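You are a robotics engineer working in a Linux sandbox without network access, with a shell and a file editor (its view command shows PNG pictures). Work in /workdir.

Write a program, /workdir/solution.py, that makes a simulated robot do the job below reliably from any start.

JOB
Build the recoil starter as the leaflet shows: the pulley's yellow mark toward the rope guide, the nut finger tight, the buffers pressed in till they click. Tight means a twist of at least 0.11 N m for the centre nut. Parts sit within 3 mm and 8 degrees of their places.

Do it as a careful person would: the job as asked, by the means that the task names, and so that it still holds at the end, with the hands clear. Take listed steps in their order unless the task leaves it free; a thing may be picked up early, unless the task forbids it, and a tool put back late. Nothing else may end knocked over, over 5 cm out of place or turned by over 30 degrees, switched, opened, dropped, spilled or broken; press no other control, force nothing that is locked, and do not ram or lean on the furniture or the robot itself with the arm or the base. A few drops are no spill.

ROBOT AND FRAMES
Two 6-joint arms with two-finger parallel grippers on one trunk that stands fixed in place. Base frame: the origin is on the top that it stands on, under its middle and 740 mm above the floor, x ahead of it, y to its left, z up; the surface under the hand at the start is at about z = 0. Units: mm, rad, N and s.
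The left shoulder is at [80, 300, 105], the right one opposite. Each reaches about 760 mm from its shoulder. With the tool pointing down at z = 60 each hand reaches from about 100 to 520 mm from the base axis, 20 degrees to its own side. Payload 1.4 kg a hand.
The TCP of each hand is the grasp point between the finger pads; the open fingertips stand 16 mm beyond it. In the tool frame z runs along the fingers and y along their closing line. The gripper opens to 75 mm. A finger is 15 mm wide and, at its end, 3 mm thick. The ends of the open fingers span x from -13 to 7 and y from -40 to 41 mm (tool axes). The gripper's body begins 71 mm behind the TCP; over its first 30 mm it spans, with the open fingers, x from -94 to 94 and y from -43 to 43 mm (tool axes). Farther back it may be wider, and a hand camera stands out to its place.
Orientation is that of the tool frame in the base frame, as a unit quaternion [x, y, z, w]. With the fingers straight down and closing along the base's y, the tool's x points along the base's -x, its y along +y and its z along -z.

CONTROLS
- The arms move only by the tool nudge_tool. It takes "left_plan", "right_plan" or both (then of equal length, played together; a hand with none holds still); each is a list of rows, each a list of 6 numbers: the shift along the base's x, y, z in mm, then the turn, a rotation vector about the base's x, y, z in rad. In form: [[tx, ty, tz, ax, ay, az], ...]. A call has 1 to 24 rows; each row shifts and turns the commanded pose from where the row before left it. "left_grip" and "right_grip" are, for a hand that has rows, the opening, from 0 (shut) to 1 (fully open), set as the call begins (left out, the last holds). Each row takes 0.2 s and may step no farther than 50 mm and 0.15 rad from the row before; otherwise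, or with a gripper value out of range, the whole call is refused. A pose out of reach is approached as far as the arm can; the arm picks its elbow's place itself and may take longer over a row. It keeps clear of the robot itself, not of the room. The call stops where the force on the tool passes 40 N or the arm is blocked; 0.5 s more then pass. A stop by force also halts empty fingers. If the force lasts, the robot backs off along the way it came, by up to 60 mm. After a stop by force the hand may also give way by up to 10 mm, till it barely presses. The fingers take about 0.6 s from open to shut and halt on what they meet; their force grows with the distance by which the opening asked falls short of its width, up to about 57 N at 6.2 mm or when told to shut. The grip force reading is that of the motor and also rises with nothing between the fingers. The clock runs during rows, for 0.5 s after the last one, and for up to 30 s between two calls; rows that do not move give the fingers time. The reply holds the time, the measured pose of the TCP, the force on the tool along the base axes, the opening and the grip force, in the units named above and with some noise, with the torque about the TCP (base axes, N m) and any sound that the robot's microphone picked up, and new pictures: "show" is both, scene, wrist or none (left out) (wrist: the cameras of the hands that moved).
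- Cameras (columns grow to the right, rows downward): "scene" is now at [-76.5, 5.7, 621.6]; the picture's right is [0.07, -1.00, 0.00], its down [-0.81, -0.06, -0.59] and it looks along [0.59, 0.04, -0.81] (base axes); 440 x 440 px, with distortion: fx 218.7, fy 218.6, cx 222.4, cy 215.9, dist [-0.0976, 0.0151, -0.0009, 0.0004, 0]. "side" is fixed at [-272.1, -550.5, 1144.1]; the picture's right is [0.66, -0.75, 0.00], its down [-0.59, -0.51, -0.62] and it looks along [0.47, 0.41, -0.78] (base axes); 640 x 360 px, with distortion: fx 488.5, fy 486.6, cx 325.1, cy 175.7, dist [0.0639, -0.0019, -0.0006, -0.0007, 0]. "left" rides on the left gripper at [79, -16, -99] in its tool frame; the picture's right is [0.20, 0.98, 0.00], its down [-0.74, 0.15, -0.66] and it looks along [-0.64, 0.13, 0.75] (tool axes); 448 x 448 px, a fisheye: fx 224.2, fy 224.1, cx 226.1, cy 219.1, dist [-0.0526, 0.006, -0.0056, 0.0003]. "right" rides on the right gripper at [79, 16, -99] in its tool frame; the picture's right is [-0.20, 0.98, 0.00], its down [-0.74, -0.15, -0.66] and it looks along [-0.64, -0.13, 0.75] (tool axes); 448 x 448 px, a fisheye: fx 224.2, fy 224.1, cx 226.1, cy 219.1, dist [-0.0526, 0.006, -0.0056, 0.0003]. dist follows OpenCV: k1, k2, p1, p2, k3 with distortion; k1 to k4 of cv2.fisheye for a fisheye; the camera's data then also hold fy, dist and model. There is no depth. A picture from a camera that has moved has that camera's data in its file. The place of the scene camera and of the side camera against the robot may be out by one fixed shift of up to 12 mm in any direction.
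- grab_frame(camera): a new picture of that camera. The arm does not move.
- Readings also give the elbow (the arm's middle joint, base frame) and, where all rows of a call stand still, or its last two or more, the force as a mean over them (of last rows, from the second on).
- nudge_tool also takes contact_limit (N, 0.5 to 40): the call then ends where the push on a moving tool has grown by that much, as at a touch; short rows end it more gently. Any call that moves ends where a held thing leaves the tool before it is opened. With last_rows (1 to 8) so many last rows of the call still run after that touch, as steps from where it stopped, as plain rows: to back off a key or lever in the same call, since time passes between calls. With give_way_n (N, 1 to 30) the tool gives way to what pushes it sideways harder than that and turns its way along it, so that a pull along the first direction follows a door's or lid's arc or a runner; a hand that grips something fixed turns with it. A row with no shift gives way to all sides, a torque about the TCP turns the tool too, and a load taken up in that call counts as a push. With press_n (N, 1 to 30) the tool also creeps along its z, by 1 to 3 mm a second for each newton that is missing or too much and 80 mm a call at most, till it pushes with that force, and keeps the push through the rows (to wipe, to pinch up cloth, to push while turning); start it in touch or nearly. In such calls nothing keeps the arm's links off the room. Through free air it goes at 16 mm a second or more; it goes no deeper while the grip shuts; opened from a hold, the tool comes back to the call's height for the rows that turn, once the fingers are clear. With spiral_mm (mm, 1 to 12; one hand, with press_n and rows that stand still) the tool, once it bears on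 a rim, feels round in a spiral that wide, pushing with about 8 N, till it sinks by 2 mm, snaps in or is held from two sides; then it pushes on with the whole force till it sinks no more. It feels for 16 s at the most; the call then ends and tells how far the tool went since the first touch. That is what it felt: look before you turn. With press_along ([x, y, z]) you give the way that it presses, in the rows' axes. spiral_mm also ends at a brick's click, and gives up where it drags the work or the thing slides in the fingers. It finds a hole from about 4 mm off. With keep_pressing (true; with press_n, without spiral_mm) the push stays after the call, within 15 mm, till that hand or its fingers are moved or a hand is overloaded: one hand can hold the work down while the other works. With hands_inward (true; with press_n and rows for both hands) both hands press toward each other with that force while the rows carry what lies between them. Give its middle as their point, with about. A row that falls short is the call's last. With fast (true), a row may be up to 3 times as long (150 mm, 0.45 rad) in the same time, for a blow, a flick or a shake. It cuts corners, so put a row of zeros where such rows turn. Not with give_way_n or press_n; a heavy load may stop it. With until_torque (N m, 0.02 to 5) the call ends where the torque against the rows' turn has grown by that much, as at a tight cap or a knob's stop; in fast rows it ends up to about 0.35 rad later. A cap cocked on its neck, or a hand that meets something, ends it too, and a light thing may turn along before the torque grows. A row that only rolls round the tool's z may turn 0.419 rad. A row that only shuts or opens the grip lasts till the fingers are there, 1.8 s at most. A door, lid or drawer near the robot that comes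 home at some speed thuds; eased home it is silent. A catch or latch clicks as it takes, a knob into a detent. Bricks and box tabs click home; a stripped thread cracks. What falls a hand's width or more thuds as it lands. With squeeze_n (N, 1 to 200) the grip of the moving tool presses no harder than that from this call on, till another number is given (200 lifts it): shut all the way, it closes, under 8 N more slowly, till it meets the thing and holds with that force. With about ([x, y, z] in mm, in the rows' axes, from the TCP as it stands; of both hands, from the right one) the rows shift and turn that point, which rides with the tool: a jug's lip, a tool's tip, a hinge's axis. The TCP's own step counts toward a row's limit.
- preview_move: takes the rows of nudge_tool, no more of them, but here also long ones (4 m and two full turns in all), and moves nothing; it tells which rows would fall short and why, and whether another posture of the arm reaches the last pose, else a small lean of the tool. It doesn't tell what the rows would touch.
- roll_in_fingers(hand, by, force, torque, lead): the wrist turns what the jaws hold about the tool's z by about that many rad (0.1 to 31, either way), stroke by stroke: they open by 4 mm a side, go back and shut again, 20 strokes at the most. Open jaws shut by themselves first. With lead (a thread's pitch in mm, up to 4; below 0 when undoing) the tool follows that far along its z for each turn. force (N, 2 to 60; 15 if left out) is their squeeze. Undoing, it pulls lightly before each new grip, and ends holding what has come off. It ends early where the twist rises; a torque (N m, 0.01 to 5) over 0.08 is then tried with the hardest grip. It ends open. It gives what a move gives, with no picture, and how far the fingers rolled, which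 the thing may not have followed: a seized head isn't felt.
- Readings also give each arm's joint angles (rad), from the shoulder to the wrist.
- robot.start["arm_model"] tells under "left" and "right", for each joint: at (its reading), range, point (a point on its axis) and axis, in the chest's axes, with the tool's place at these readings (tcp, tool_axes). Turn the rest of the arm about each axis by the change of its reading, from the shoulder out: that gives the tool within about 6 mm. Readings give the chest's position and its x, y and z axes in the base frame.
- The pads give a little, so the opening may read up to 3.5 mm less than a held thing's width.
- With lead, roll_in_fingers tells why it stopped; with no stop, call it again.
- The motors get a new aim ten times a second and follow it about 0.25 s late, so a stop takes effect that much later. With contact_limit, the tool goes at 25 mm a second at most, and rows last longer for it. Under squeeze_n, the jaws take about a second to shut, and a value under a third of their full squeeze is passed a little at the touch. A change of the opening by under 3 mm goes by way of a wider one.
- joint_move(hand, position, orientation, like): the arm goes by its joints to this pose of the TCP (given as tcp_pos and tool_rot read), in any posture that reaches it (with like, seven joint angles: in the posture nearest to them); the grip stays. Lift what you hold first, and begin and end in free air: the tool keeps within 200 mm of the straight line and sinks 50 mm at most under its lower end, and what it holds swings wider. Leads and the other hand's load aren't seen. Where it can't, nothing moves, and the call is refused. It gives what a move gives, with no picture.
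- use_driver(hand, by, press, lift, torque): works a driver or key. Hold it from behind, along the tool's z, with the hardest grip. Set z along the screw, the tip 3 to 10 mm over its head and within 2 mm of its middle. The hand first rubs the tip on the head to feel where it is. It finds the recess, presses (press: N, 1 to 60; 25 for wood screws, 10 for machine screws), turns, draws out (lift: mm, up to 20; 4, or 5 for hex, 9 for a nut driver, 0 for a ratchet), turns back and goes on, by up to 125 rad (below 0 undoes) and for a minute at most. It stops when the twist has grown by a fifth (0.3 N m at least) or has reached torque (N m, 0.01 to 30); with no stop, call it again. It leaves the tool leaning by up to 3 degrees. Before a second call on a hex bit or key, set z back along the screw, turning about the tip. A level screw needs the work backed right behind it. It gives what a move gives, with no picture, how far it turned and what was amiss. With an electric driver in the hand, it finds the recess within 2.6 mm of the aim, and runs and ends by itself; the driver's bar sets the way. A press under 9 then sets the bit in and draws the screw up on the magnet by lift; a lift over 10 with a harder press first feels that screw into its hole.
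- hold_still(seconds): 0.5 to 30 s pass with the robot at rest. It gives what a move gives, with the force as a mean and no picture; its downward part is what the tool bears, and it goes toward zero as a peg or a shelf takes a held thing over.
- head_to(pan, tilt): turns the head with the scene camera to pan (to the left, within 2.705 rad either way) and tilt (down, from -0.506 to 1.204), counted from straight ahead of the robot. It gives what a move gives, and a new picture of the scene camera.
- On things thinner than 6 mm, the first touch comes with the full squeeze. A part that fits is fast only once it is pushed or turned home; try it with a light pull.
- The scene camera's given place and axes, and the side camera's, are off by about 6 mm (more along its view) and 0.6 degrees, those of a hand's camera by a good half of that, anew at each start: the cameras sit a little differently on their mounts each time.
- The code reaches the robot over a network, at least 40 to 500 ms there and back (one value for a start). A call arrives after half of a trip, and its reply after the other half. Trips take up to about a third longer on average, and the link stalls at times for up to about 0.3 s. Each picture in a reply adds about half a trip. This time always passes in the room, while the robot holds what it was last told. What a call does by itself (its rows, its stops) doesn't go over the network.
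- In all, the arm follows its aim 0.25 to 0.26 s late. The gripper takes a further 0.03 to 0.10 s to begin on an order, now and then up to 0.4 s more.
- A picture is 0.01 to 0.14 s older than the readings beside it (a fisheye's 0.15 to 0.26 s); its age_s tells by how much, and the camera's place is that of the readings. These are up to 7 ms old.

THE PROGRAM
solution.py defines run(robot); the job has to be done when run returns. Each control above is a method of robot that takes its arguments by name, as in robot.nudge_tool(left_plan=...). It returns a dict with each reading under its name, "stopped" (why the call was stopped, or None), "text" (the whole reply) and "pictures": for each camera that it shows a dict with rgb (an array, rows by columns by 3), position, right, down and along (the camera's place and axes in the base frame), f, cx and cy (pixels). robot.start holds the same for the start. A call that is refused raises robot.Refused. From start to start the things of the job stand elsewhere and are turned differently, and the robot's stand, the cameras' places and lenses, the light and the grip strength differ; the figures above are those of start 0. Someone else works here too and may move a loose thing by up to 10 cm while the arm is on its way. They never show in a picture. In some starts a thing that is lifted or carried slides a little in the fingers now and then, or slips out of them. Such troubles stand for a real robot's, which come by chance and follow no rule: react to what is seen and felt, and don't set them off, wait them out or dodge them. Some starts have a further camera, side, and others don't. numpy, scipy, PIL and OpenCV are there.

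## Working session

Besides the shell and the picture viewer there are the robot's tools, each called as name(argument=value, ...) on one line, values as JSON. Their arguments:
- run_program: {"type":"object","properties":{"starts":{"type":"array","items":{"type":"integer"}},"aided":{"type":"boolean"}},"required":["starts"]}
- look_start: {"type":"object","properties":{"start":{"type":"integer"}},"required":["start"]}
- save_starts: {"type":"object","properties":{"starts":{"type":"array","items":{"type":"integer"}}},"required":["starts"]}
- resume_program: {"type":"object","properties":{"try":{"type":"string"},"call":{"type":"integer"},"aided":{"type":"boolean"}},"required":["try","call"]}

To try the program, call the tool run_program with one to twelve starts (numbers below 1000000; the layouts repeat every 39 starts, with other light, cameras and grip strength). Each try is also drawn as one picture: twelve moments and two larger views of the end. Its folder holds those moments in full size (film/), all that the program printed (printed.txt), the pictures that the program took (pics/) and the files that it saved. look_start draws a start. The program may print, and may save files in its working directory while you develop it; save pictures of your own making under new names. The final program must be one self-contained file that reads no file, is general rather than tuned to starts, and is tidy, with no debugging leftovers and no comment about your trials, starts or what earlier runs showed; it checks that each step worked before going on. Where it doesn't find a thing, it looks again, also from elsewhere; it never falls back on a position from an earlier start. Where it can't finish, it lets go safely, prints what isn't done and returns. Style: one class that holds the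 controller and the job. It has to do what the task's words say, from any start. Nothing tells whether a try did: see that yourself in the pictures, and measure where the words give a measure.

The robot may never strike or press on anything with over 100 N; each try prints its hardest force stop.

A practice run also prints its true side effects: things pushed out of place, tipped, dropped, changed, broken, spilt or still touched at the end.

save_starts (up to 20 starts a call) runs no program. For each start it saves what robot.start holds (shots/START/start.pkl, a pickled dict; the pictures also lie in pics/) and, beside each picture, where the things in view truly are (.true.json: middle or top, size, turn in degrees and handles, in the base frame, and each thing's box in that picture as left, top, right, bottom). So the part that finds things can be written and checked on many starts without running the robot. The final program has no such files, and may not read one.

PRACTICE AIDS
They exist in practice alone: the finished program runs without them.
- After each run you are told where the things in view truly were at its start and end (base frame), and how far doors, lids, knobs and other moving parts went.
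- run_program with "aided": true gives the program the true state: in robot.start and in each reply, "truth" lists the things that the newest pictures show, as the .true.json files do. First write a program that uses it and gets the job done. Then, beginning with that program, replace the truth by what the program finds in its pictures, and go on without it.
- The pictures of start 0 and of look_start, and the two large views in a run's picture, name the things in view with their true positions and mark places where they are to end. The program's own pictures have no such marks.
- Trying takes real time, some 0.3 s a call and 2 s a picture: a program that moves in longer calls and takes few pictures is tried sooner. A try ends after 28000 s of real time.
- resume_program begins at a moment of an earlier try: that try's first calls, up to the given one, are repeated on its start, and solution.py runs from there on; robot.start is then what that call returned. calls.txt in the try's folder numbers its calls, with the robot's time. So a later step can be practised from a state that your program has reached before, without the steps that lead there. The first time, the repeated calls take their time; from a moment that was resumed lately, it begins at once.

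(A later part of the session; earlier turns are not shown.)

View /workdir/v/a.png

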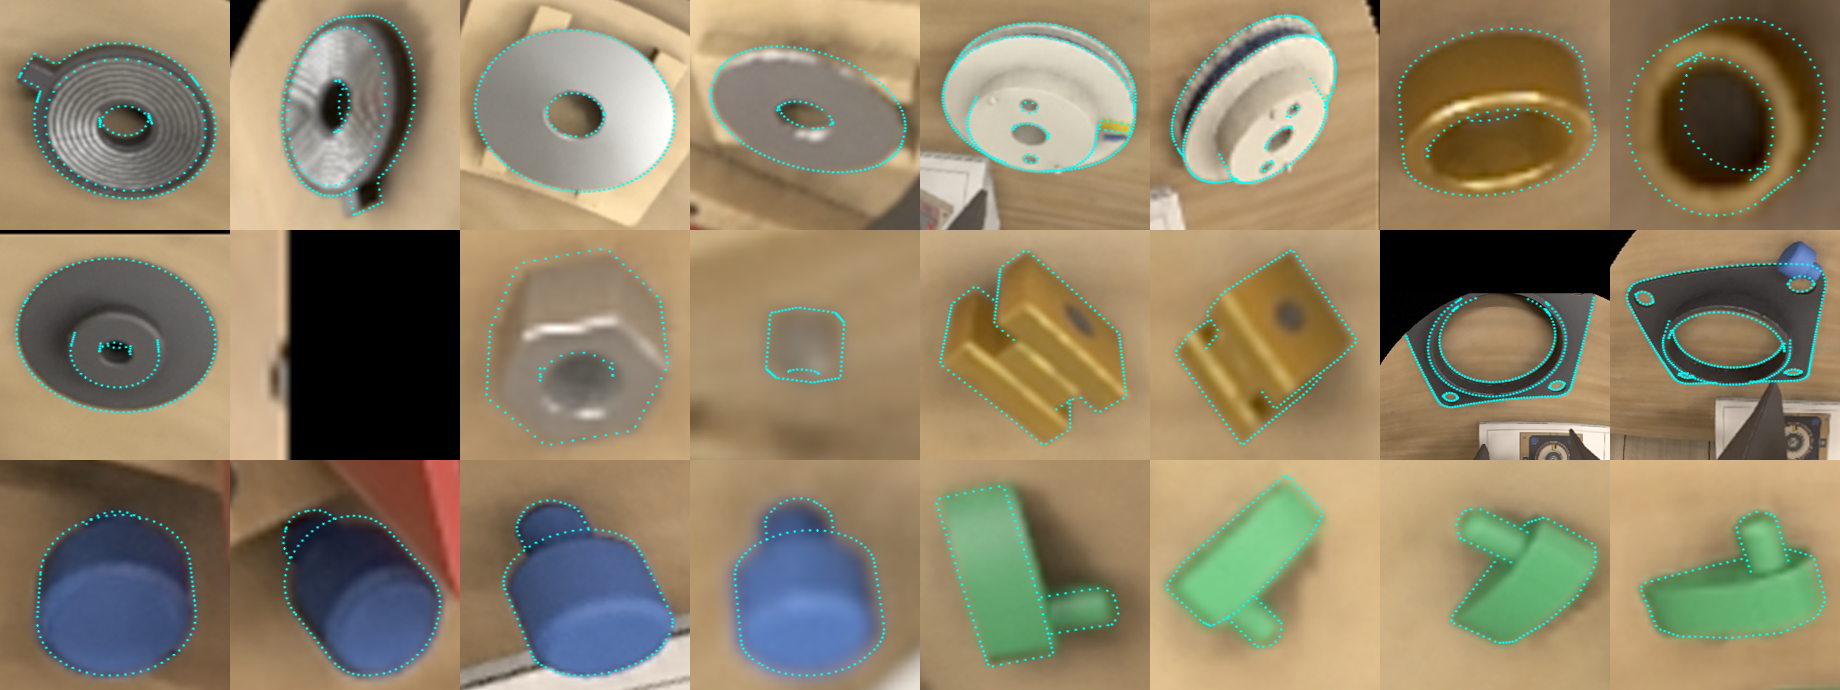

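```bash
cd /workdir && ls && wc -l src/* tools/* && cat src/a_geometry.py src/b_solids.py
```

```text
data
pics
py
runs
shots
solution.py
src
start0
tools
v
  135 src/a_geometry.py
  113 src/b_solids.py
   52 src/c_parts.py
  165 src/d_vision.py
   40 tools/ba1.py
   47 tools/ba2.py
   40 tools/ba3.py
   38 tools/ba4.py
   69 tools/base0.py
   53 tools/cam.py
   32 tools/dev.py
   24 tools/dims.py
   27 tools/match.py
   15 tools/meas.py
    9 tools/tr.py
  859 total
"""Builds the recoil starter as its leaflet shows.

Lengths are in mm. A pose is a 4 x 4 matrix. The "read" frame is what the motors report; the
"world" is the frame that the cameras establish, with the bench top at z = 0.
"""
import itertools
from types import SimpleNamespace

import cv2
import numpy as np
from scipy import ndimage
from scipy.optimize import least_squares
from scipy.spatial.transform import Rotation

cv2.setNumThreads(1)

# ---------------------------------------------------------------- poses

DEG = np.pi / 180
X, Y, Z = np.eye(3)


def unit(v):
    return v / (np.linalg.norm(v, axis=-1, keepdims=True) + 1e-12)


def shift(x=0.0, y=0.0, z=0.0):
    pose = np.eye(4)
    pose[:3, 3] = x, y, z
    return pose


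def turn(rotvec):
    pose = np.eye(4)
    pose[:3, :3] = cv2.Rodrigues(np.asarray(rotvec, float))[0]
    return pose


def inverse(pose):
    out = np.eye(4)
    out[:3, :3] = pose[:3, :3].T
    out[:3, 3] = -pose[:3, 3] @ pose[:3, :3]
    return out


def carry(pose, points):
    return np.asarray(points, float) @ pose[:3, :3].T + pose[:3, 3]


def stepped(pose, step):
    """The pose shifted by step[:3] and turned about its own origin by step[3:]."""
    out = turn(step[3:]) @ pose
    out[:3, 3] = pose[:3, 3] + step[:3]
    return out


def step_between(a, b):
    m = b[:3, :3] @ a[:3, :3].T
    v = np.array([m[2, 1] - m[1, 2], m[0, 2] - m[2, 0], m[1, 0] - m[0, 1]]) / 2
    cosine = (np.trace(m) - 1) / 2
    if cosine < -0.9:
        v = Rotation.from_matrix(m).as_rotvec()
    else:
        v = unit(v) * np.arctan2(np.linalg.norm(v), cosine)
    return np.r_[b[:3, 3] - a[:3, 3], v]


def heading(v):
    return np.arctan2(v[1], v[0])


def wrapped(angle, period=2 * np.pi):
    return (angle + period / 2) % period - period / 2


def tilt_of(pose):
    return np.arccos(np.clip(pose[2, 2], -1, 1))


# ---------------------------------------------------------------- the arms

HANDS = ("left", "right")
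SIDE = {"left": 1, "right": -1}
OTHER = {"left": "right", "right": "left"}
DOWN = np.diag([-1.0, 1, -1, 1])
UPPER_ARM, FOREARM, ELBOW_BEND, WRIST = 264.03, 252.25, 0.2401, 74.0
WRIST_TO_TCP = np.array([44.0, 0, 166.3])
JOINT_RANGE = np.array([[-2.58, 2.58], [-1.536, 2.059], [0.45, 3.054], [-1.536, 1.536],
                        [0.035, 3.107], [-2.059, 2.059]])
MOUNT = {"left": shift(79, -16.4, -99.3) @ turn([-0.59983, -0.48817, 1.30321]),
         "right": shift(79, 16.4, -99.3) @ turn([-0.51469, -0.63268, 1.68905])}
FULL_GAP = 75.0
TIP = 16.0


def arm_base(hand):
    return np.array([60.0, 300.0 * SIDE[hand], 105.0])


def forward(hand, q):
    s, fore = SIDE[hand], q[1] + q[2] - ELBOW_BEND
    wrist = shift(20 + UPPER_ARM * np.sin(q[1]) + FOREARM * np.sin(fore), 0,
                  UPPER_ARM * np.cos(q[1]) + FOREARM * np.cos(fore))
    return (shift(*arm_base(hand)) @ turn(-s * q[0] * Z) @ wrist
            @ turn((q[1] + q[2] + q[3] - np.pi) * Y) @ shift(z=-WRIST)
            @ turn(s * (q[4] - np.pi / 2) * X) @ turn(s * q[5] * Z) @ DOWN @ shift(*WRIST_TO_TCP))


def backward(hand, pose):
    """Joint angles for a tool pose, and their least distance from a limit (negative: no reach)."""
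    s = SIDE[hand]
    w = pose[:3, 3] - pose[:3, :3] @ WRIST_TO_TCP - arm_base(hand)
    yaw = heading(w)
    m = turn(-yaw * Z) @ pose @ DOWN
    pitch = np.arctan2(m[0, 2], m[2, 2])
    out, up = np.hypot(w[0], w[1]) - 20 + WRIST * np.sin(pitch), w[2] + WRIST * np.cos(pitch)
    cosine = (out ** 2 + up ** 2 - UPPER_ARM ** 2 - FOREARM ** 2) / (2 * UPPER_ARM * FOREARM)
    bend = np.arccos(np.clip(cosine, -1, 1))
    lift = np.arctan2(out, up) - np.arctan2(FOREARM * np.sin(bend), UPPER_ARM + FOREARM * np.cos(bend))
    q = np.array([-s * yaw, lift, bend + ELBOW_BEND, pitch + np.pi - lift - bend - ELBOW_BEND,
                  np.pi / 2 - s * np.arcsin(np.clip(m[1, 2], -1, 1)), s * np.arctan2(m[1, 0], m[1, 1])])
    return q, min((q - JOINT_RANGE[:, 0]).min(), (JOINT_RANGE[:, 1] - q).min())


def true_tool(hand, q, error):
    """Where the tool really is, given joint offsets, sag, and shifts of the base and the tool."""
    pitch, lean = q[1] + q[2] + q[3] - np.pi, q[4] - np.pi / 2
    hang = -np.sin(pitch) * np.cos(lean)
    fore = np.sin(q[1] + q[2] - ELBOW_BEND) + 0.4 * hang
    sag = error[6:10] * [np.sin(q[1]) + 0.7 * fore - 1, fore - 1, hang, -np.sin(lean) * np.cos(pitch)]
    base = shift(*arm_base(hand))
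    return (shift(*error[10:13]) @ base @ turn([error[13], error[14], 0]) @ inverse(base)
            @ forward(hand, q + error[:6] + np.r_[0, sag, 0]) @ shift(*error[15:18]))


# ---------------------------------------------------------------- solids

def circle(radius, x=0.0, y=0.0):
    a = np.linspace(0, 2 * np.pi, 48, endpoint=False)
    return np.c_[x + radius * np.cos(a), y + radius * np.sin(a)]


def oblong(x0, x1, y0, y1):
    return np.array([[x0, y0], [x1, y0], [x1, y1], [x0, y1]], float)


def rounded_square(half, radius):
    corners = []
    for k, (sx, sy) in enumerate(CORNERS):
        a = np.linspace(k, k + 1, 9) * np.pi / 2
        corners.append(np.c_[sx * (half - radius) + radius * np.cos(a), sy * (half - radius) + radius * np.sin(a)])
    return np.vstack(corners)


CORNERS = ((1, 1), (-1, 1), (-1, -1), (1, -1))


def shell(outline, *levels, hole=False):
    """An outline drawn up through levels; a level is z, or (z, how far the outline has grown)."""
    levels = [level if isinstance(level, tuple) else (level, 0.0) for level in levels]
    along = unit(np.roll(outline, -1, 0) - outline)
    normal = np.c_[along[:, 1], -along[:, 0]]
    mitre = unit(normal + np.roll(normal, 1, 0))
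    mitre /= (mitre * normal).sum(1, keepdims=True)
    rings = np.array([np.c_[outline + mitre * grown, np.full(len(outline), z)] for z, grown in levels])
    return SimpleNamespace(rings=rings, hole=hole)


def sampled(starts, ends, first, second, spacing):
    """Points along a chain of segments, each with its tangent and the normals of its two faces."""
    lengths = np.linalg.norm(ends - starts, axis=1)
    total = np.r_[0, np.cumsum(lengths)]
    count = max(1, round(total[-1] / spacing))
    at = (np.arange(count) + 0.5) * total[-1] / count
    k = np.searchsorted(total, at) - 1
    tangent = unit(ends - starts)[k]
    return np.stack([starts[k] + tangent * (at - total[k])[:, None], tangent, first[k], second[k]], 1)


def solid(colour, shells, paint=(), spacing=1.5, cell=0.5):
    """A body of shells: its edges (point, tangent, two face normals) and its voxels.

    paint holds closed outlines of marks on its faces, each with the normal of that face.
    """
    corners = np.vstack([s.rings.reshape(-1, 3) for s in shells if not s.hole])
    low = corners.min(0) - 1.5 * cell
    voxels = np.zeros(np.ceil((corners.max(0) - low) / cell + 3).astype(int)[::-1], np.uint8)
    edges = []
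    for s in shells:
        rings, sign = s.rings, -1 if s.hole else 1
        for a, b in zip(rings, rings[1:]):
            for k, layer in enumerate(voxels):
                z = low[2] + k * cell
                if a[0, 2] <= z < b[0, 2]:
                    ring = a + (b - a) * (z - a[0, 2]) / (b[0, 2] - a[0, 2])
                    cv2.fillPoly(layer, [np.int32((ring - low)[:, :2] / cell * 16)], int(not s.hole), shift=4)
        ahead = np.roll(rings, -1, 1)
        cap = np.tile(Z, (1, rings.shape[1], 1))
        faces = np.vstack([-cap, sign * unit(np.cross((ahead - rings)[:-1], np.diff(rings, axis=0))), cap])
        for k, ring in enumerate(rings):
            edges.append(sampled(ring, ahead[k], faces[k], faces[k + 1], spacing))
            if k and ring[0, 2] - rings[k - 1, 0, 2] > 0.6 * spacing:
                edges += [sampled(rings[k - 1, [j]], ring[[j]], faces[k, [j - 1]], faces[k, [j]], spacing)
                          for j in range(len(ring))]
    body = SimpleNamespace(colour=colour, low=low, cell=cell, voxels=voxels > 0, corners=corners,
                           middle=(corners.min(0) + corners.max(0)) / 2)
    body.radius = np.linalg.norm(corners - body.middle, axis=1).max()
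    edges = np.vstack(edges)
    point, first, second = edges[:, 0], edges[:, 2], edges[:, 3]
    out, across = unit(first + second), unit(first - second)
    convex = (inside(body, point - 1.6 * cell * out) & ~inside(body, point + cell * (2 * out + 4 * across))
              & ~inside(body, point + cell * (2 * out - 4 * across)))
    marks = []
    for ring, normal in paint:
        ahead = np.roll(ring, -1, 0)
        inward = unit(np.cross(normal, ahead - ring))
        inward *= np.sign(((ring.mean(0) - ring) * inward).sum())
        marks.append(sampled(ring, ahead, np.tile(normal, (len(ring), 1)), inward, 1.5 * spacing))
    body.edges = np.vstack([edges[convex]] + marks)
    body.painted = np.arange(len(body.edges)) >= convex.sum()
    return body


def inside(body, points):
    index = ((points - body.low) / body.cell + 0.5).astype(np.int32)
    nz, ny, nx = body.voxels.shape
    return body.voxels[index[..., 2].clip(0, nz - 1), index[..., 1].clip(0, ny - 1), index[..., 0].clip(0, nx - 1)]


def hidden(body, points, eye, skip=0.0):
    """Which of the points the body hides from the eye (all in the body's frame)."""
    ray = unit(eye - points)
    to_middle = body.middle - points
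    nearest = (to_middle * ray).sum(1)
    half = np.sqrt(np.maximum(body.radius ** 2 - (to_middle ** 2).sum(1) + nearest ** 2, 0))
    near = np.maximum(nearest - half, skip)
    far = np.minimum(nearest + half, np.linalg.norm(eye - points, axis=1))
    test = far > near
    at = near[test, None] + (far - near)[test, None] * np.linspace(0, 1, 48) ** 1.4
    out = np.zeros(len(points), bool)
    out[test] = inside(body, points[test, None] + ray[test, None] * at[..., None]).any(1)
    return out


def flat(outline, z):
    return np.c_[outline, np.full(len(outline), z)], Z
```

```bash
cd /workdir && cat src/c_parts.py src/d_vision.py
```

```text
# ---------------------------------------------------------------- the kit
# The housing's frame: z along the shaft, the rope guide's notch toward -y, the cassette's tab toward +x.

PLATE_TOP, FLOOR, RIM, SHAFT_TOP, STUD_TOP, SOCKET, NOTCH = 16.0, 20.0, 50.0, 66.0, 88.5, 52.0, 35.0
PLATE_HALF = (86.0, 76.0)
PAWL_HOLE, HUB_TOP = 17.0, 23.0


def housing_solid():
    shells = [shell(rounded_square(66, 14), PLATE_TOP, RIM),
              shell(rounded_square(62, 10), FLOOR, RIM, hole=True),
              shell(oblong(-6.5, 6.5, -67, -60), NOTCH, RIM, hole=True)]
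    for sx, sy in CORNERS:
        x, y = sx * SOCKET, sy * SOCKET
        shells += [shell(circle(10, x, y), FLOOR, RIM - 2), shell(circle(6.5, x, y), RIM - 2, RIM + 2),
                   shell(circle(5, x, y), RIM - 12, RIM + 2, hole=True)]
    paint = [flat(oblong(-2.5, 2.5, -60, -44), FLOOR)]
    for k, x, (y, facing) in itertools.product(range(4), range(-40, 41, 8), ((-66, -Y), (-62, Y))):
        if k or abs(x) > 20:
            wall = turn(k * np.pi / 2 * Z)
            paint.append((carry(wall, np.insert(oblong(x - 1.5, x + 1.5, 24, 44), 1, y, 1)), carry(wall, facing)))
    return solid("red", shells, paint, 4.0, 0.8)


HOUSING = housing_solid()
SHAFT = solid("steel", [shell(circle(7), FLOOR, SHAFT_TOP - 2, (SHAFT_TOP, -2.0)),
                        shell(circle(2.9), SHAFT_TOP, STUD_TOP - 1, (STUD_TOP, -1.0))])
PLATE = solid("wood", [shell(oblong(-86, 86, -76, 76), 0, PLATE_TOP)], (), 4, 1.0)
PAWL_OUTLINE = np.array([[-4, -3], [0, -6], [3.5, -4.2], [5, 1], [2.5, 8], [-2, 15], [-6, 18], [-7, 17.3]])
HEXAGON = 8.08 * np.c_[np.sin(-np.arange(6) * np.pi / 3), np.cos(np.arange(6) * np.pi / 3)]
BODY = {
    "cassette": solid("black", [shell(circle(26), 0, 11), shell(oblong(24, 33, -4, 4), 0, 6),
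                                shell(circle(7.5), 0, 11, hole=True)], [flat(circle(23), 11)], 2.0),
    "disc": solid("steel", [shell(circle(26), 0, 2), shell(circle(7.5), 0, 2, hole=True)], (), 1.5, 0.4),
    "pulley": solid("white", [shell(circle(42), 0, 2.5), shell(circle(38), 2.5, 9.5), shell(circle(42), 9.5, 12),
                              shell(circle(27), 12, HUB_TOP), shell(circle(7.5), 0, HUB_TOP, hole=True)],
                    [flat(circle(3.2, x, 0), HUB_TOP) for x in (-PAWL_HOLE, PAWL_HOLE)]
                    + [flat(oblong(-3, 3, -41, -28), 12)], 2.0),
    "pawl": solid("green", [shell(PAWL_OUTLINE, 0, 8), shell(circle(2.6), (-9, -1.0), -8, 0)], (), 1.0, 0.3),
    "bush": solid("brass", [shell(circle(10), 0, 9), shell(circle(7.5), 0, 9, hole=True)], (), 1.0, 0.3),
    "retainer": solid("black", [shell(circle(24), 0, 2.5), shell(circle(10), 2.5, 11),
                                shell(circle(3.5), 0, 11, hole=True)]),
    "nut": solid("steel", [shell(HEXAGON, 0, 12), shell(circle(3.2), 0, 12, hole=True)], (), 1.0, 0.3),
    "guide": solid("brass", [shell(oblong(-10, 10, -7.5, -2.5), 0, 18), shell(oblong(-10, 10, 2.5, 7.5), 0, 18),
                             shell(oblong(-6, 6, -3, 3), 3, 18)], (), 1.0, 0.3),
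    "baffle": solid("black", [shell(rounded_square(66, 14), 0, 3), shell(circle(48), 3, 15),
                              shell(circle(44), 0, 15, hole=True)]
                    + [shell(circle(7.5, sx * SOCKET, sy * SOCKET), 0, 3, hole=True) for sx, sy in CORNERS], (), 3.0, 0.6),
    "buffer": solid("blue", [shell(circle(4.6), (0, -1.2), 1.5, 10), shell(circle(9.5), 10, 20, (21, -1.0))], (), 1.0, 0.3),
}


# ---------------------------------------------------------------- seeing

CONTRAST = np.float32([[1 / 3, 1 / 3, 1 / 3], [0.9, -0.9, 0], [0.45, 0.45, -0.9]])


def ramp(value, low, high):
    return np.clip((value - low) / (high - low), 0, 1)


def likeness(rgb, kind):
    """How well colours fit a material, from 0 to 1."""
    r, g, b = np.moveaxis(np.log(rgb + 8), -1, 0)
    warm, yellow = r - g, g - b
    if kind == "red":
        return ramp(warm - np.maximum(0.6 * yellow, 0), 0.2, 0.42)
    if kind == "green":
        return ramp(-warm, 0.1, 0.35) * ramp(yellow, 0.15, 0.33)
    if kind == "blue":
        return ramp(-yellow, 0.15, 0.36) * ramp(-warm, 0.05, 0.2)
    if kind == "brass":
        return ramp(yellow, 0.56, 0.85) * ramp(warm, 0.0, 0.12) * ramp(yellow - warm, 0.1, 0.3)
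    if kind == "yellow":
        return ramp(yellow - 1.5 * abs(warm), 0.2, 0.45) * ramp(g, 4.2, 4.6)
    if kind == "wood":
        return ramp(warm, 0.08, 0.16) * ramp(warm, 0.55, 0.4) * ramp(yellow, 0.17, 0.27) * ramp(yellow, 0.8, 0.6)
    neutral = ramp(abs(r - b), 0.47, 0.27) * ramp(abs(warm), 0.35, 0.2)
    if kind == "black":
        return np.maximum(neutral, ramp(np.maximum(r, b), 3.8, 3.4)) * ramp(g, 4.9, 4.55)
    if kind == "white":
        return neutral * ramp(g, 4.4, 4.85)
    return neutral * ramp(g, 3.9, 4.4)


def project(view, points):
    """Pixels of points given in the camera's frame."""
    x, y, z = np.moveaxis(points, -1, 0)
    k = view.dist
    if view.fisheye:
        r = np.hypot(x, y) + 1e-9
        angle = np.arctan2(r, z)
        a2 = np.minimum(angle ** 2, 2.0)
        scale = angle * (1 + a2 * (k[0] + a2 * (k[1] + a2 * (k[2] + a2 * k[3])))) / r
    else:
        z = np.maximum(z, 1e-3)
        r2 = np.minimum((x * x + y * y) / z ** 2, 3.0)
        scale = (1 + r2 * (k[0] + r2 * k[1])) / z
    return np.stack([x * scale, y * scale], -1) * view.focal + view.centre


def pixels(view, points):
    return project(view, carry(inverse(view.pose), points))


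def sight(view, uv):
    """Directions in the world of pixels of a hand's camera."""
    xy = (np.asarray(uv, float) - view.centre) / view.focal
    bent = angle = np.linalg.norm(xy, axis=-1, keepdims=True)
    for _ in range(8):
        angle = bent / np.polyval(np.r_[view.dist[::-1], 1], angle ** 2)
    return np.concatenate([unit(xy) * np.sin(angle), np.cos(angle)], -1) @ view.pose[:3, :3].T


def in_frame(view, uv, margin=5):
    size = np.array(view.rgb.shape[1::-1])
    ok = ((uv > margin) & (uv < size - 1 - margin)).all(-1)
    return ok & (np.linalg.norm(uv - view.centre, axis=-1) < 0.53 * size[0] - margin) if view.fisheye else ok


def lookup(image, uv):
    uv = np.float32(uv)
    out = cv2.remap(image, uv if uv.ndim == 3 else uv[None], None, cv2.INTER_LINEAR, borderMode=cv2.BORDER_REPLICATE)
    return out if uv.ndim == 3 else out[0]


def make_view(picture):
    pose = shift(*picture["position"])
    pose[:3, :3] = Rotation.from_matrix(np.array([picture[k] for k in ("right", "down", "along")]).T).as_matrix()
    return SimpleNamespace(rgb=np.ascontiguousarray(picture["rgb"], np.uint8), pose=pose, blockers=[], balance=np.ones(3, np.float32),
                           focal=np.array([picture["f"], picture.get("fy", picture["f"])]),
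                           centre=np.array([picture["cx"], picture["cy"]]),
                           dist=np.array(picture.get("dist", np.zeros(5)), float),
                           fisheye=picture.get("model") == "fisheye")


def outline(view, body, pose, others=()):
    """Indices of the body's edge points that the view should show."""
    eye = view.pose[:3, 3]
    own_eye = carry(inverse(pose), eye)
    point, _, first, second = np.moveaxis(body.edges, 1, 0)
    ray = unit(own_eye - point)
    a, b = (ray * first).sum(1), (ray * second).sum(1)
    index = np.flatnonzero(np.where(body.painted, a > 0.3, a * b < 0))
    index = index[in_frame(view, pixels(view, carry(pose, point[index])))]
    lifted = point[index] + unit(first + second)[index] * 1.8 * body.cell
    index = index[~hidden(body, lifted, own_eye, body.cell)]
    for other, where in itertools.chain(view.blockers, others):
        to_other = inverse(where)
        index = index[~hidden(other, carry(to_other @ pose, point[index]), carry(to_other, eye))]
    return index


def drawn(view, edges, pose):
    """For edge points: pixel, outward normal in the picture, and pixels along it per mm in the world."""
    world = carry(pose, edges[:, 0])
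    uv = pixels(view, world + np.vstack([np.zeros(3), 0.1 * np.eye(3)])[:, None])
    slope = (uv[1:] - uv[0]) * 10
    tangent = np.einsum("knj,nk->nj", slope, edges[:, 1] @ pose[:3, :3].T)
    normal = unit(tangent[:, ::-1] * [1, -1])
    gain = np.einsum("knj,nj->nk", slope, normal)
    sign = np.where((gain * ((edges[:, 2] + edges[:, 3]) @ pose[:3, :3].T)).sum(1) < 0, -1, 1)[:, None]
    return uv[0], normal * sign, gain * sign


def edge_offsets(view, uv, normal, reach, kind):
    """How far along each normal the picture's likeliest edge lies, and how clear it is (0 to 1)."""
    at = np.arange(-np.ceil(2 * reach) - 4, np.ceil(2 * reach) + 4.1) / 2
    line = uv[:, None] + normal[:, None] * at[:, None]
    rgb = sum(lookup(view.rgb, line + normal[:, None, ::-1] * [side, -side]) / np.float32(3) for side in (-0.8, 0, 0.8))
    colour, like = rgb @ CONTRAST.T, likeness(rgb * view.balance, kind)
    change = np.linalg.norm(colour[:, 4:-1] - colour[:, 1:-4], axis=2)
    before, here, after = change[:, :-2], change[:, 1:-1], change[:, 2:]
    at = at[3:-4] + 0.25
    strength = here / (colour[:, 3:-4, 0] + 30)
    inner, outer = like[:, :-7], like[:, 7:]
    clear = strength ** 2 / (strength ** 2 + 0.07 ** 2) * (0.3 + 0.7 * inner) * (1 - 0.55 * outer)
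    merit = ((here >= before) & (here > after)) * clear * strength ** 0.4 * np.exp(-1.2 * (at / reach) ** 2)
    best = np.arange(len(uv)), merit.argmax(1)
    bend = np.minimum(before[best] - 2 * here[best] + after[best], -1e-6)
    offset = at[best[1]] + 0.5 * np.clip((before[best] - after[best]) / (2 * bend), -0.5, 0.5)
    return offset, clear[best] * (merit[best] > 0)


def spread(*sigma):
    """An information matrix from six standard deviations (three in mm, three in degrees)."""
    return np.diag(1 / (np.array(sigma, float) * [1, 1, 1, DEG, DEG, DEG]) ** 2)


def fit(body, pose, views, prior, reach=(6, 4, 3, 2, 1.5), others=(), anchor=None):
    """Moves the body till its edges lie on those of the pictures.

    Gives its pose, the information on it, and the share of its visible edge that was found.
    """
    anchor = pose if anchor is None else anchor
    looseness = spread(0.4, 0.4, 0.4, 0.15, 0.15, 0.15)
    for limit in reach:
        information, pull, found, count = np.zeros((6, 6)), np.zeros(6), 0.0, 0
        for view in views:
            edges = body.edges[outline(view, body, pose, others)]
            if len(edges) < 4:
                continue
            uv, normal, gain = drawn(view, edges, pose)
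            offset, clear = edge_offsets(view, uv, normal, limit, body.colour)
            rows = np.c_[gain, np.cross(edges[:, 0] @ pose[:3, :3].T, gain)]
            left = offset
            for _ in range(3):
                weight = clear / (1 + (left / (0.35 * limit)) ** 2) ** 2 / (0.5 + 0.1 * limit) ** 2
                h, g = rows.T @ (rows * weight[:, None]), rows.T @ (offset * weight)
                left = offset - rows @ np.linalg.solve(h + prior, g + prior @ step_between(pose, anchor))
            share = looseness @ np.linalg.inv(h + looseness) if len(views) > 1 else np.eye(6)
            information, pull = information + share @ h, pull + share @ g
            found, count = found + (clear * np.exp(-(left / 0.9) ** 2)).sum(), count + len(edges)
        pose = stepped(pose, np.linalg.solve(information + prior, pull + prior @ step_between(pose, anchor)))
    return SimpleNamespace(pose=pose, information=information, score=found / (count + 4), count=count)
```

```bash
cd /workdir && cat tools/cam.py tools/base0.py tools/dev.py tools/tr.py
```

```text
import numpy as np, cv2, json, pickle
def camR(p): return np.array([p['right'],p['down'],p['along']],float).T
def projc(p,X):
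    X=np.asarray(X,float); k=p['dist']
    if p['model']=='fisheye':
        r=np.hypot(X[...,0],X[...,1])+1e-12; t=np.arctan2(r,X[...,2]); t2=np.minimum(t*t,2.2)
        s=t*(1+t2*(k[0]+t2*(k[1]+t2*(k[2]+t2*k[3]))))/r
        x,y=X[...,0]*s,X[...,1]*s
    else:
        a,b=X[...,0]/X[...,2],X[...,1]/X[...,2]; r2=a*a+b*b; s=1+r2*(k[0]+r2*(k[1]+r2*k[4]))
        x=a*s+2*k[2]*a*b+k[3]*(r2+2*a*a); y=b*s+k[2]*(r2+2*b*b)+2*k[3]*a*b
    return np.stack([p['cx']+p['f']*x,p['cy']+p['fy']*y],-1)
def proj(p,X): return projc(p,(np.asarray(X,float)-p['position'])@camR(p))
def rect(p,o,u,v,w,h):
    j,i=np.meshgrid(np.arange(w),np.arange(h))
    X=np.array(o)+j[...,None]*np.array(u)+i[...,None]*np.array(v)
    m=proj(p,X).astype(np.float32)
    return cv2.remap(p['rgb'],m[...,0],m[...,1],cv2.INTER_LANCZOS4)
def load(f):
    p=json.load(open(f.replace('.png','.json'))); p['rgb']=cv2.imread(f)[...,::-1].copy(); p['position']=np.array(p['position']); return p
def save(ims,cols,name='/workdir/v/a.png'):
    ims=list(ims)
    while len(ims)%cols: ims.append(np.zeros_like(ims[0]))
    cv2.imwrite(name,np.vstack([np.hstack(ims[i:i+cols]) for i in range(0,len(ims),cols)])[...,::-1])
def crop(p,X,half,n=200,up=(0,0,1)):
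    X=np.array(X,float); d=X-p['position']; d/=np.linalg.norm(d)
    u=np.cross(d,up); 
    if np.linalg.norm(u)<0.15: u=np.array(p['right'])-d*(d@p['right'])
    u/=np.linalg.norm(u); v=np.cross(d,u); s=2*half/n
    return rect(p,X-half*u-half*v,u*s,v*s,n,n)
def lab(im,t):
    im=np.ascontiguousarray(im); cv2.putText(im,str(t),(3,14),0,0.5,(255,255,0),1); return im
def survey(): return pickle.load(open('/workdir/data/s0a.pkl','rb'))+pickle.load(open('/workdir/data/s0b.pkl','rb'))
def setpose(p,c,R): return dict(p,position=c,right=R[:,0],down=R[:,1],along=R[:,2])
def cal_survey():
    cp,cR,cnt,X=pickle.load(open('/workdir/data/cal0.pkl','rb'))
    return [setpose(p,c,R) for p,c,R in zip(survey(),cp,cR)]
def gridview(p,o,u,v,ur,vr,s,step=5,gamma=1,t=''):
    """plane through o, u to the right, v up"""
    o,u,v=map(lambda a:np.array(a,float),(o,u,v))
    im=rect(p,o+u*ur[0]+v*vr[1],u/s,-v/s,int((ur[1]-ur[0])*s),int((vr[1]-vr[0])*s))
    im=np.ascontiguousarray(((im/255.)**gamma*255).astype(np.uint8))
    U=[a for a in range(int(ur[0]),int(ur[1])) if a%step==0]; V=[a for a in range(int(vr[0])+1,int(vr[1])+1) if a%step==0]
    for a in U:
        for b in V:
            x,y=int((a-ur[0])*s),int((vr[1]-b)*s); k=3 if a%(2*step)==0 and b%(2*step)==0 else 1
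            im[y,max(x-k,0):x+k+1]=(0,255,255); im[max(y-k,0):y+k+1,x]=(0,255,255)
    for a in U:
        if a%(2*step)==0: cv2.putText(im,str(a),(int((a-ur[0])*s)-8,im.shape[0]-3),0,0.4,(0,255,255),1)
    for b in V:
        if b%(2*step)==0: cv2.putText(im,str(b),(2,int((vr[1]-b)*s)+4),0,0.4,(0,255,255),1)
    cv2.putText(im,str(t),(40,14),0,0.5,(255,255,0),1)
    return im
import numpy as np, pickle, os, time
from scipy.spatial.transform import Rotation as Rot
np.set_printoptions(precision=2,suppress=True,linewidth=200)
DOWN=np.diag([-1.,1,-1])
def ori(yaw=0,pitch=0,roll=0):
    return (Rot.from_euler('z',yaw,degrees=True)*Rot.from_euler('y',-pitch,degrees=True)*Rot.from_matrix(DOWN)*Rot.from_euler('z',roll,degrees=True)).as_matrix()
class B:
    def __init__(s,robot):
        s.robot=robot; s.r=robot.start; s.log=[]; s.pics=[]
        s.cmd={h:s.pose(h) for h in ('left','right')}
    def pose(s,h): return np.array(s.r[h+'_tcp_pos']),Rot.from_quat(s.r[h+'_tool_rot']).as_matrix()
    def nudge(s,h,rows,grip=None,**k):
        a={h+'_plan':[list(map(float,r)) for r in rows]}
        if grip is not None: a[h+'_grip']=grip
        s.r=s.robot.nudge_tool(**a,**k)
        p,R=s.cmd[h]
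        for r in rows: p=p+r[:3]; R=Rot.from_rotvec(r[3:]).as_matrix()@R
        s.cmd[h]=p,R
        s.log.append((h,s.cmd[h],s.r))
        if s.r['stopped']: print('STOP',s.r['stopped'])
        return s.r
    def go(s,h,p,R,grip=None,step=30,**k):
        p0,R0=s.cmd[h]; d=np.array(p)-p0; w=Rot.from_matrix(R@R0.T).as_rotvec()
        n=int(max(1,np.ceil(np.linalg.norm(d)/step),np.ceil(np.linalg.norm(w)/0.13)))
        row=np.r_[d,w]/n
        while n>0:
            s.nudge(h,[row]*min(n,24),grip,**k); n-=24
    def err(s,h):
        p,R=s.pose(h); return p-s.cmd[h][0],np.degrees(Rot.from_matrix(R@s.cmd[h][1].T).as_rotvec())
    def pic(s,h,tag=''):
        g=s.robot.grab_frame(camera=h); p=g['pictures'][h]
        s.pics.append(dict(p,cam=h,tag=tag,r={k:v for k,v in s.r.items() if k not in('pictures','truth')},truth=g.get('truth'))); return p
    def dump(s):
        pickle.dump(dict(log=s.log,pics=s.pics),open('log.pkl','wb'))
def rx(a): c,s=np.cos(a),np.sin(a); return np.array([[1,0,0],[0,c,-s],[0,s,c]])
def ry(a): c,s=np.cos(a),np.sin(a); return np.array([[c,0,s],[0,1,0],[-s,0,c]])
def rz(a): c,s=np.cos(a),np.sin(a); return np.array([[c,-s,0],[s,c,0],[0,0,1]])
LIM=np.array([[-2.58,2.58],[-1.536,2.059],[0.035,3.054],[-1.536,1.536],[0.035,3.107],[-2.059,2.059]])
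def fk(h,q):
    s=1 if h=='left' else -1
    A=rz(-s*q[0]); a=q[1]+q[2]-0.2401
    w=np.array([60,300*s,105])+A@[20+264.03*np.sin(q[1])+252.25*np.sin(a),0,264.03*np.cos(q[1])+252.25*np.cos(a)]
    Bm=A@ry(q[1]+q[2]+q[3]-np.pi)
    R=Bm@rx(s*(q[4]-np.pi/2))@rz(s*q[5])@DOWN
    return w+Bm@[0,0,-74]+R@[44,0,166.3],R
def ik(h,p,R):
    s=1 if h=='left' else -1
    w=np.array(p)-R@[44,0,166.3]-[60,300*s,105]
    yaw=np.arctan2(w[1],w[0])
    ph,b,c=Rot.from_matrix(rz(-yaw)@R@DOWN).as_euler('YXZ')
    v=rz(-yaw)@w-ry(ph)@[0,0,-74]-[20,0,0]; d=np.hypot(v[0],v[2])
    ce=(d*d-264.03**2-252.25**2)/(2*264.03*252.25)
    if abs(ce)>0.995: return None,-1
    e=np.arccos(ce); q1=np.arctan2(v[0],v[2])-np.arctan2(252.25*np.sin(e),264.03+252.25*ce)
    q=np.array([-s*yaw,q1,e+0.2401,ph+np.pi-q1-e-0.2401,np.pi/2+s*b,s*c])
    return q,min((q-LIM[:,0]).min(),(LIM[:,1]-q).min())
def jgo(b,h,p,R,zmin=0,grip=None,**k):
    q0=ik(h,*b.cmd[h])[0]; q1,m=ik(h,p,R)
    if m<0.02: print('no ik',h,p); return False
    N=int(np.ceil(np.abs(q1-q0).sum()/0.2))+1
    P=[fk(h,q0+(q1-q0)*t) for t in np.linspace(0,1,N+1)]
    for a in P[1:-1]: a[0][2]=max(a[0][2],zmin)
    rows=[]
    for a,c in zip(P,P[1:]):
        r=np.r_[c[0]-a[0],Rot.from_matrix(c[1]@a[1].T).as_rotvec()]
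        n=int(np.ceil(max(np.linalg.norm(r[:3])/48,np.linalg.norm(r[3:])/0.148,1e-3))); rows+=[r/n]*n
    rows.append(np.zeros(6))
    for i in range(0,len(rows),24): b.nudge(h,rows[i:i+24],grip)
    return True
import sys,glob,pickle,os
sys.path.insert(0,'/workdir/tools')
for f in sorted(glob.glob('/workdir/src/[a-y]_*.py')): exec(compile(open(f).read(),f,'exec'))
np.set_printoptions(precision=2,suppress=True,linewidth=200)
import cam
from cam import save,lab
def overlay(view,body,pose,half=None,n=300,others=(),extra=()):
    c=pixels(view,carry(pose,body.middle))
    if half is None: half=max(12,1.15*np.abs(pixels(view,carry(pose,body.corners))-c).max())
    s=n/(2*half); M=np.array([[s,0,n/2-s*c[0]],[0,s,n/2-s*c[1]]])
    im=cv2.warpAffine(view.rgb,M,(n,n),flags=cv2.INTER_CUBIC)
    im=np.ascontiguousarray((255*(im/255.)**0.75).astype(np.uint8))
    for b,p in [(body,pose)]+list(extra):
        e=b.edges[outline(view,b,p,others)]
        for u in pixels(view,carry(p,e[:,0])): cv2.circle(im,tuple(np.int32((u*s+M[:,2])*16)),10,(0,255,255),-1,cv2.LINE_AA,4)
    return im
def ringfit(body,poses,views,key=None,reach=2):
    G={}
    for v,pose in zip(views,poses):
        i=outline(v,body,pose); e=body.edges[i]
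        if len(e)<4: continue
        uv,nm,g=drawn(v,e,pose); off,cl=edge_offsets(v,uv,nm,reach,body.colour); g=g@pose[:3,:3]
        for ee,gg,o,c,pt in zip(e,g,off,cl,body.painted[i]):
            out=unit((ee[2]+ee[3])*[1,1,0]) if not pt else ee[3]
            k=(key(ee[0]) if key else round(float(np.hypot(*ee[0,:2])),0),'side' if abs(ee[1,2])>0.3 else str(round(ee[0,2],1)),'paint' if pt else '')
            G.setdefault(k,[]).append((gg@out,gg[2],o,c))
    for k in sorted(G):
        a=np.array(G[k]); w=a[:,3].copy()
        if len(a)<8: continue
        for it in range(8):
            H=a[:,:2].T@(a[:,:2]*w[:,None])+np.eye(2)*0.5; x=np.linalg.solve(H,a[:,:2].T@(a[:,2]*w)); r=a[:,2]-a[:,:2]@x; w=a[:,3]/(1+(r/0.6)**2)
        print('  ',k,len(a),'out,z',x,'clear %.2f med %.2f'%(a[:,3].mean(),np.median(abs(r))))
import json, pickle, numpy as np
def things(i):
    T={}
    for c in ['scene','left','right','side']:
        try:
            for t in json.load(open(f'/workdir/shots/{i}/pics/000_{c}.true.json'))['things']:
                T[(t['name'],tuple(t.get('centre',())))]=t
        except FileNotFoundError: pass
    return [T[k] for k in sorted(T)]
```

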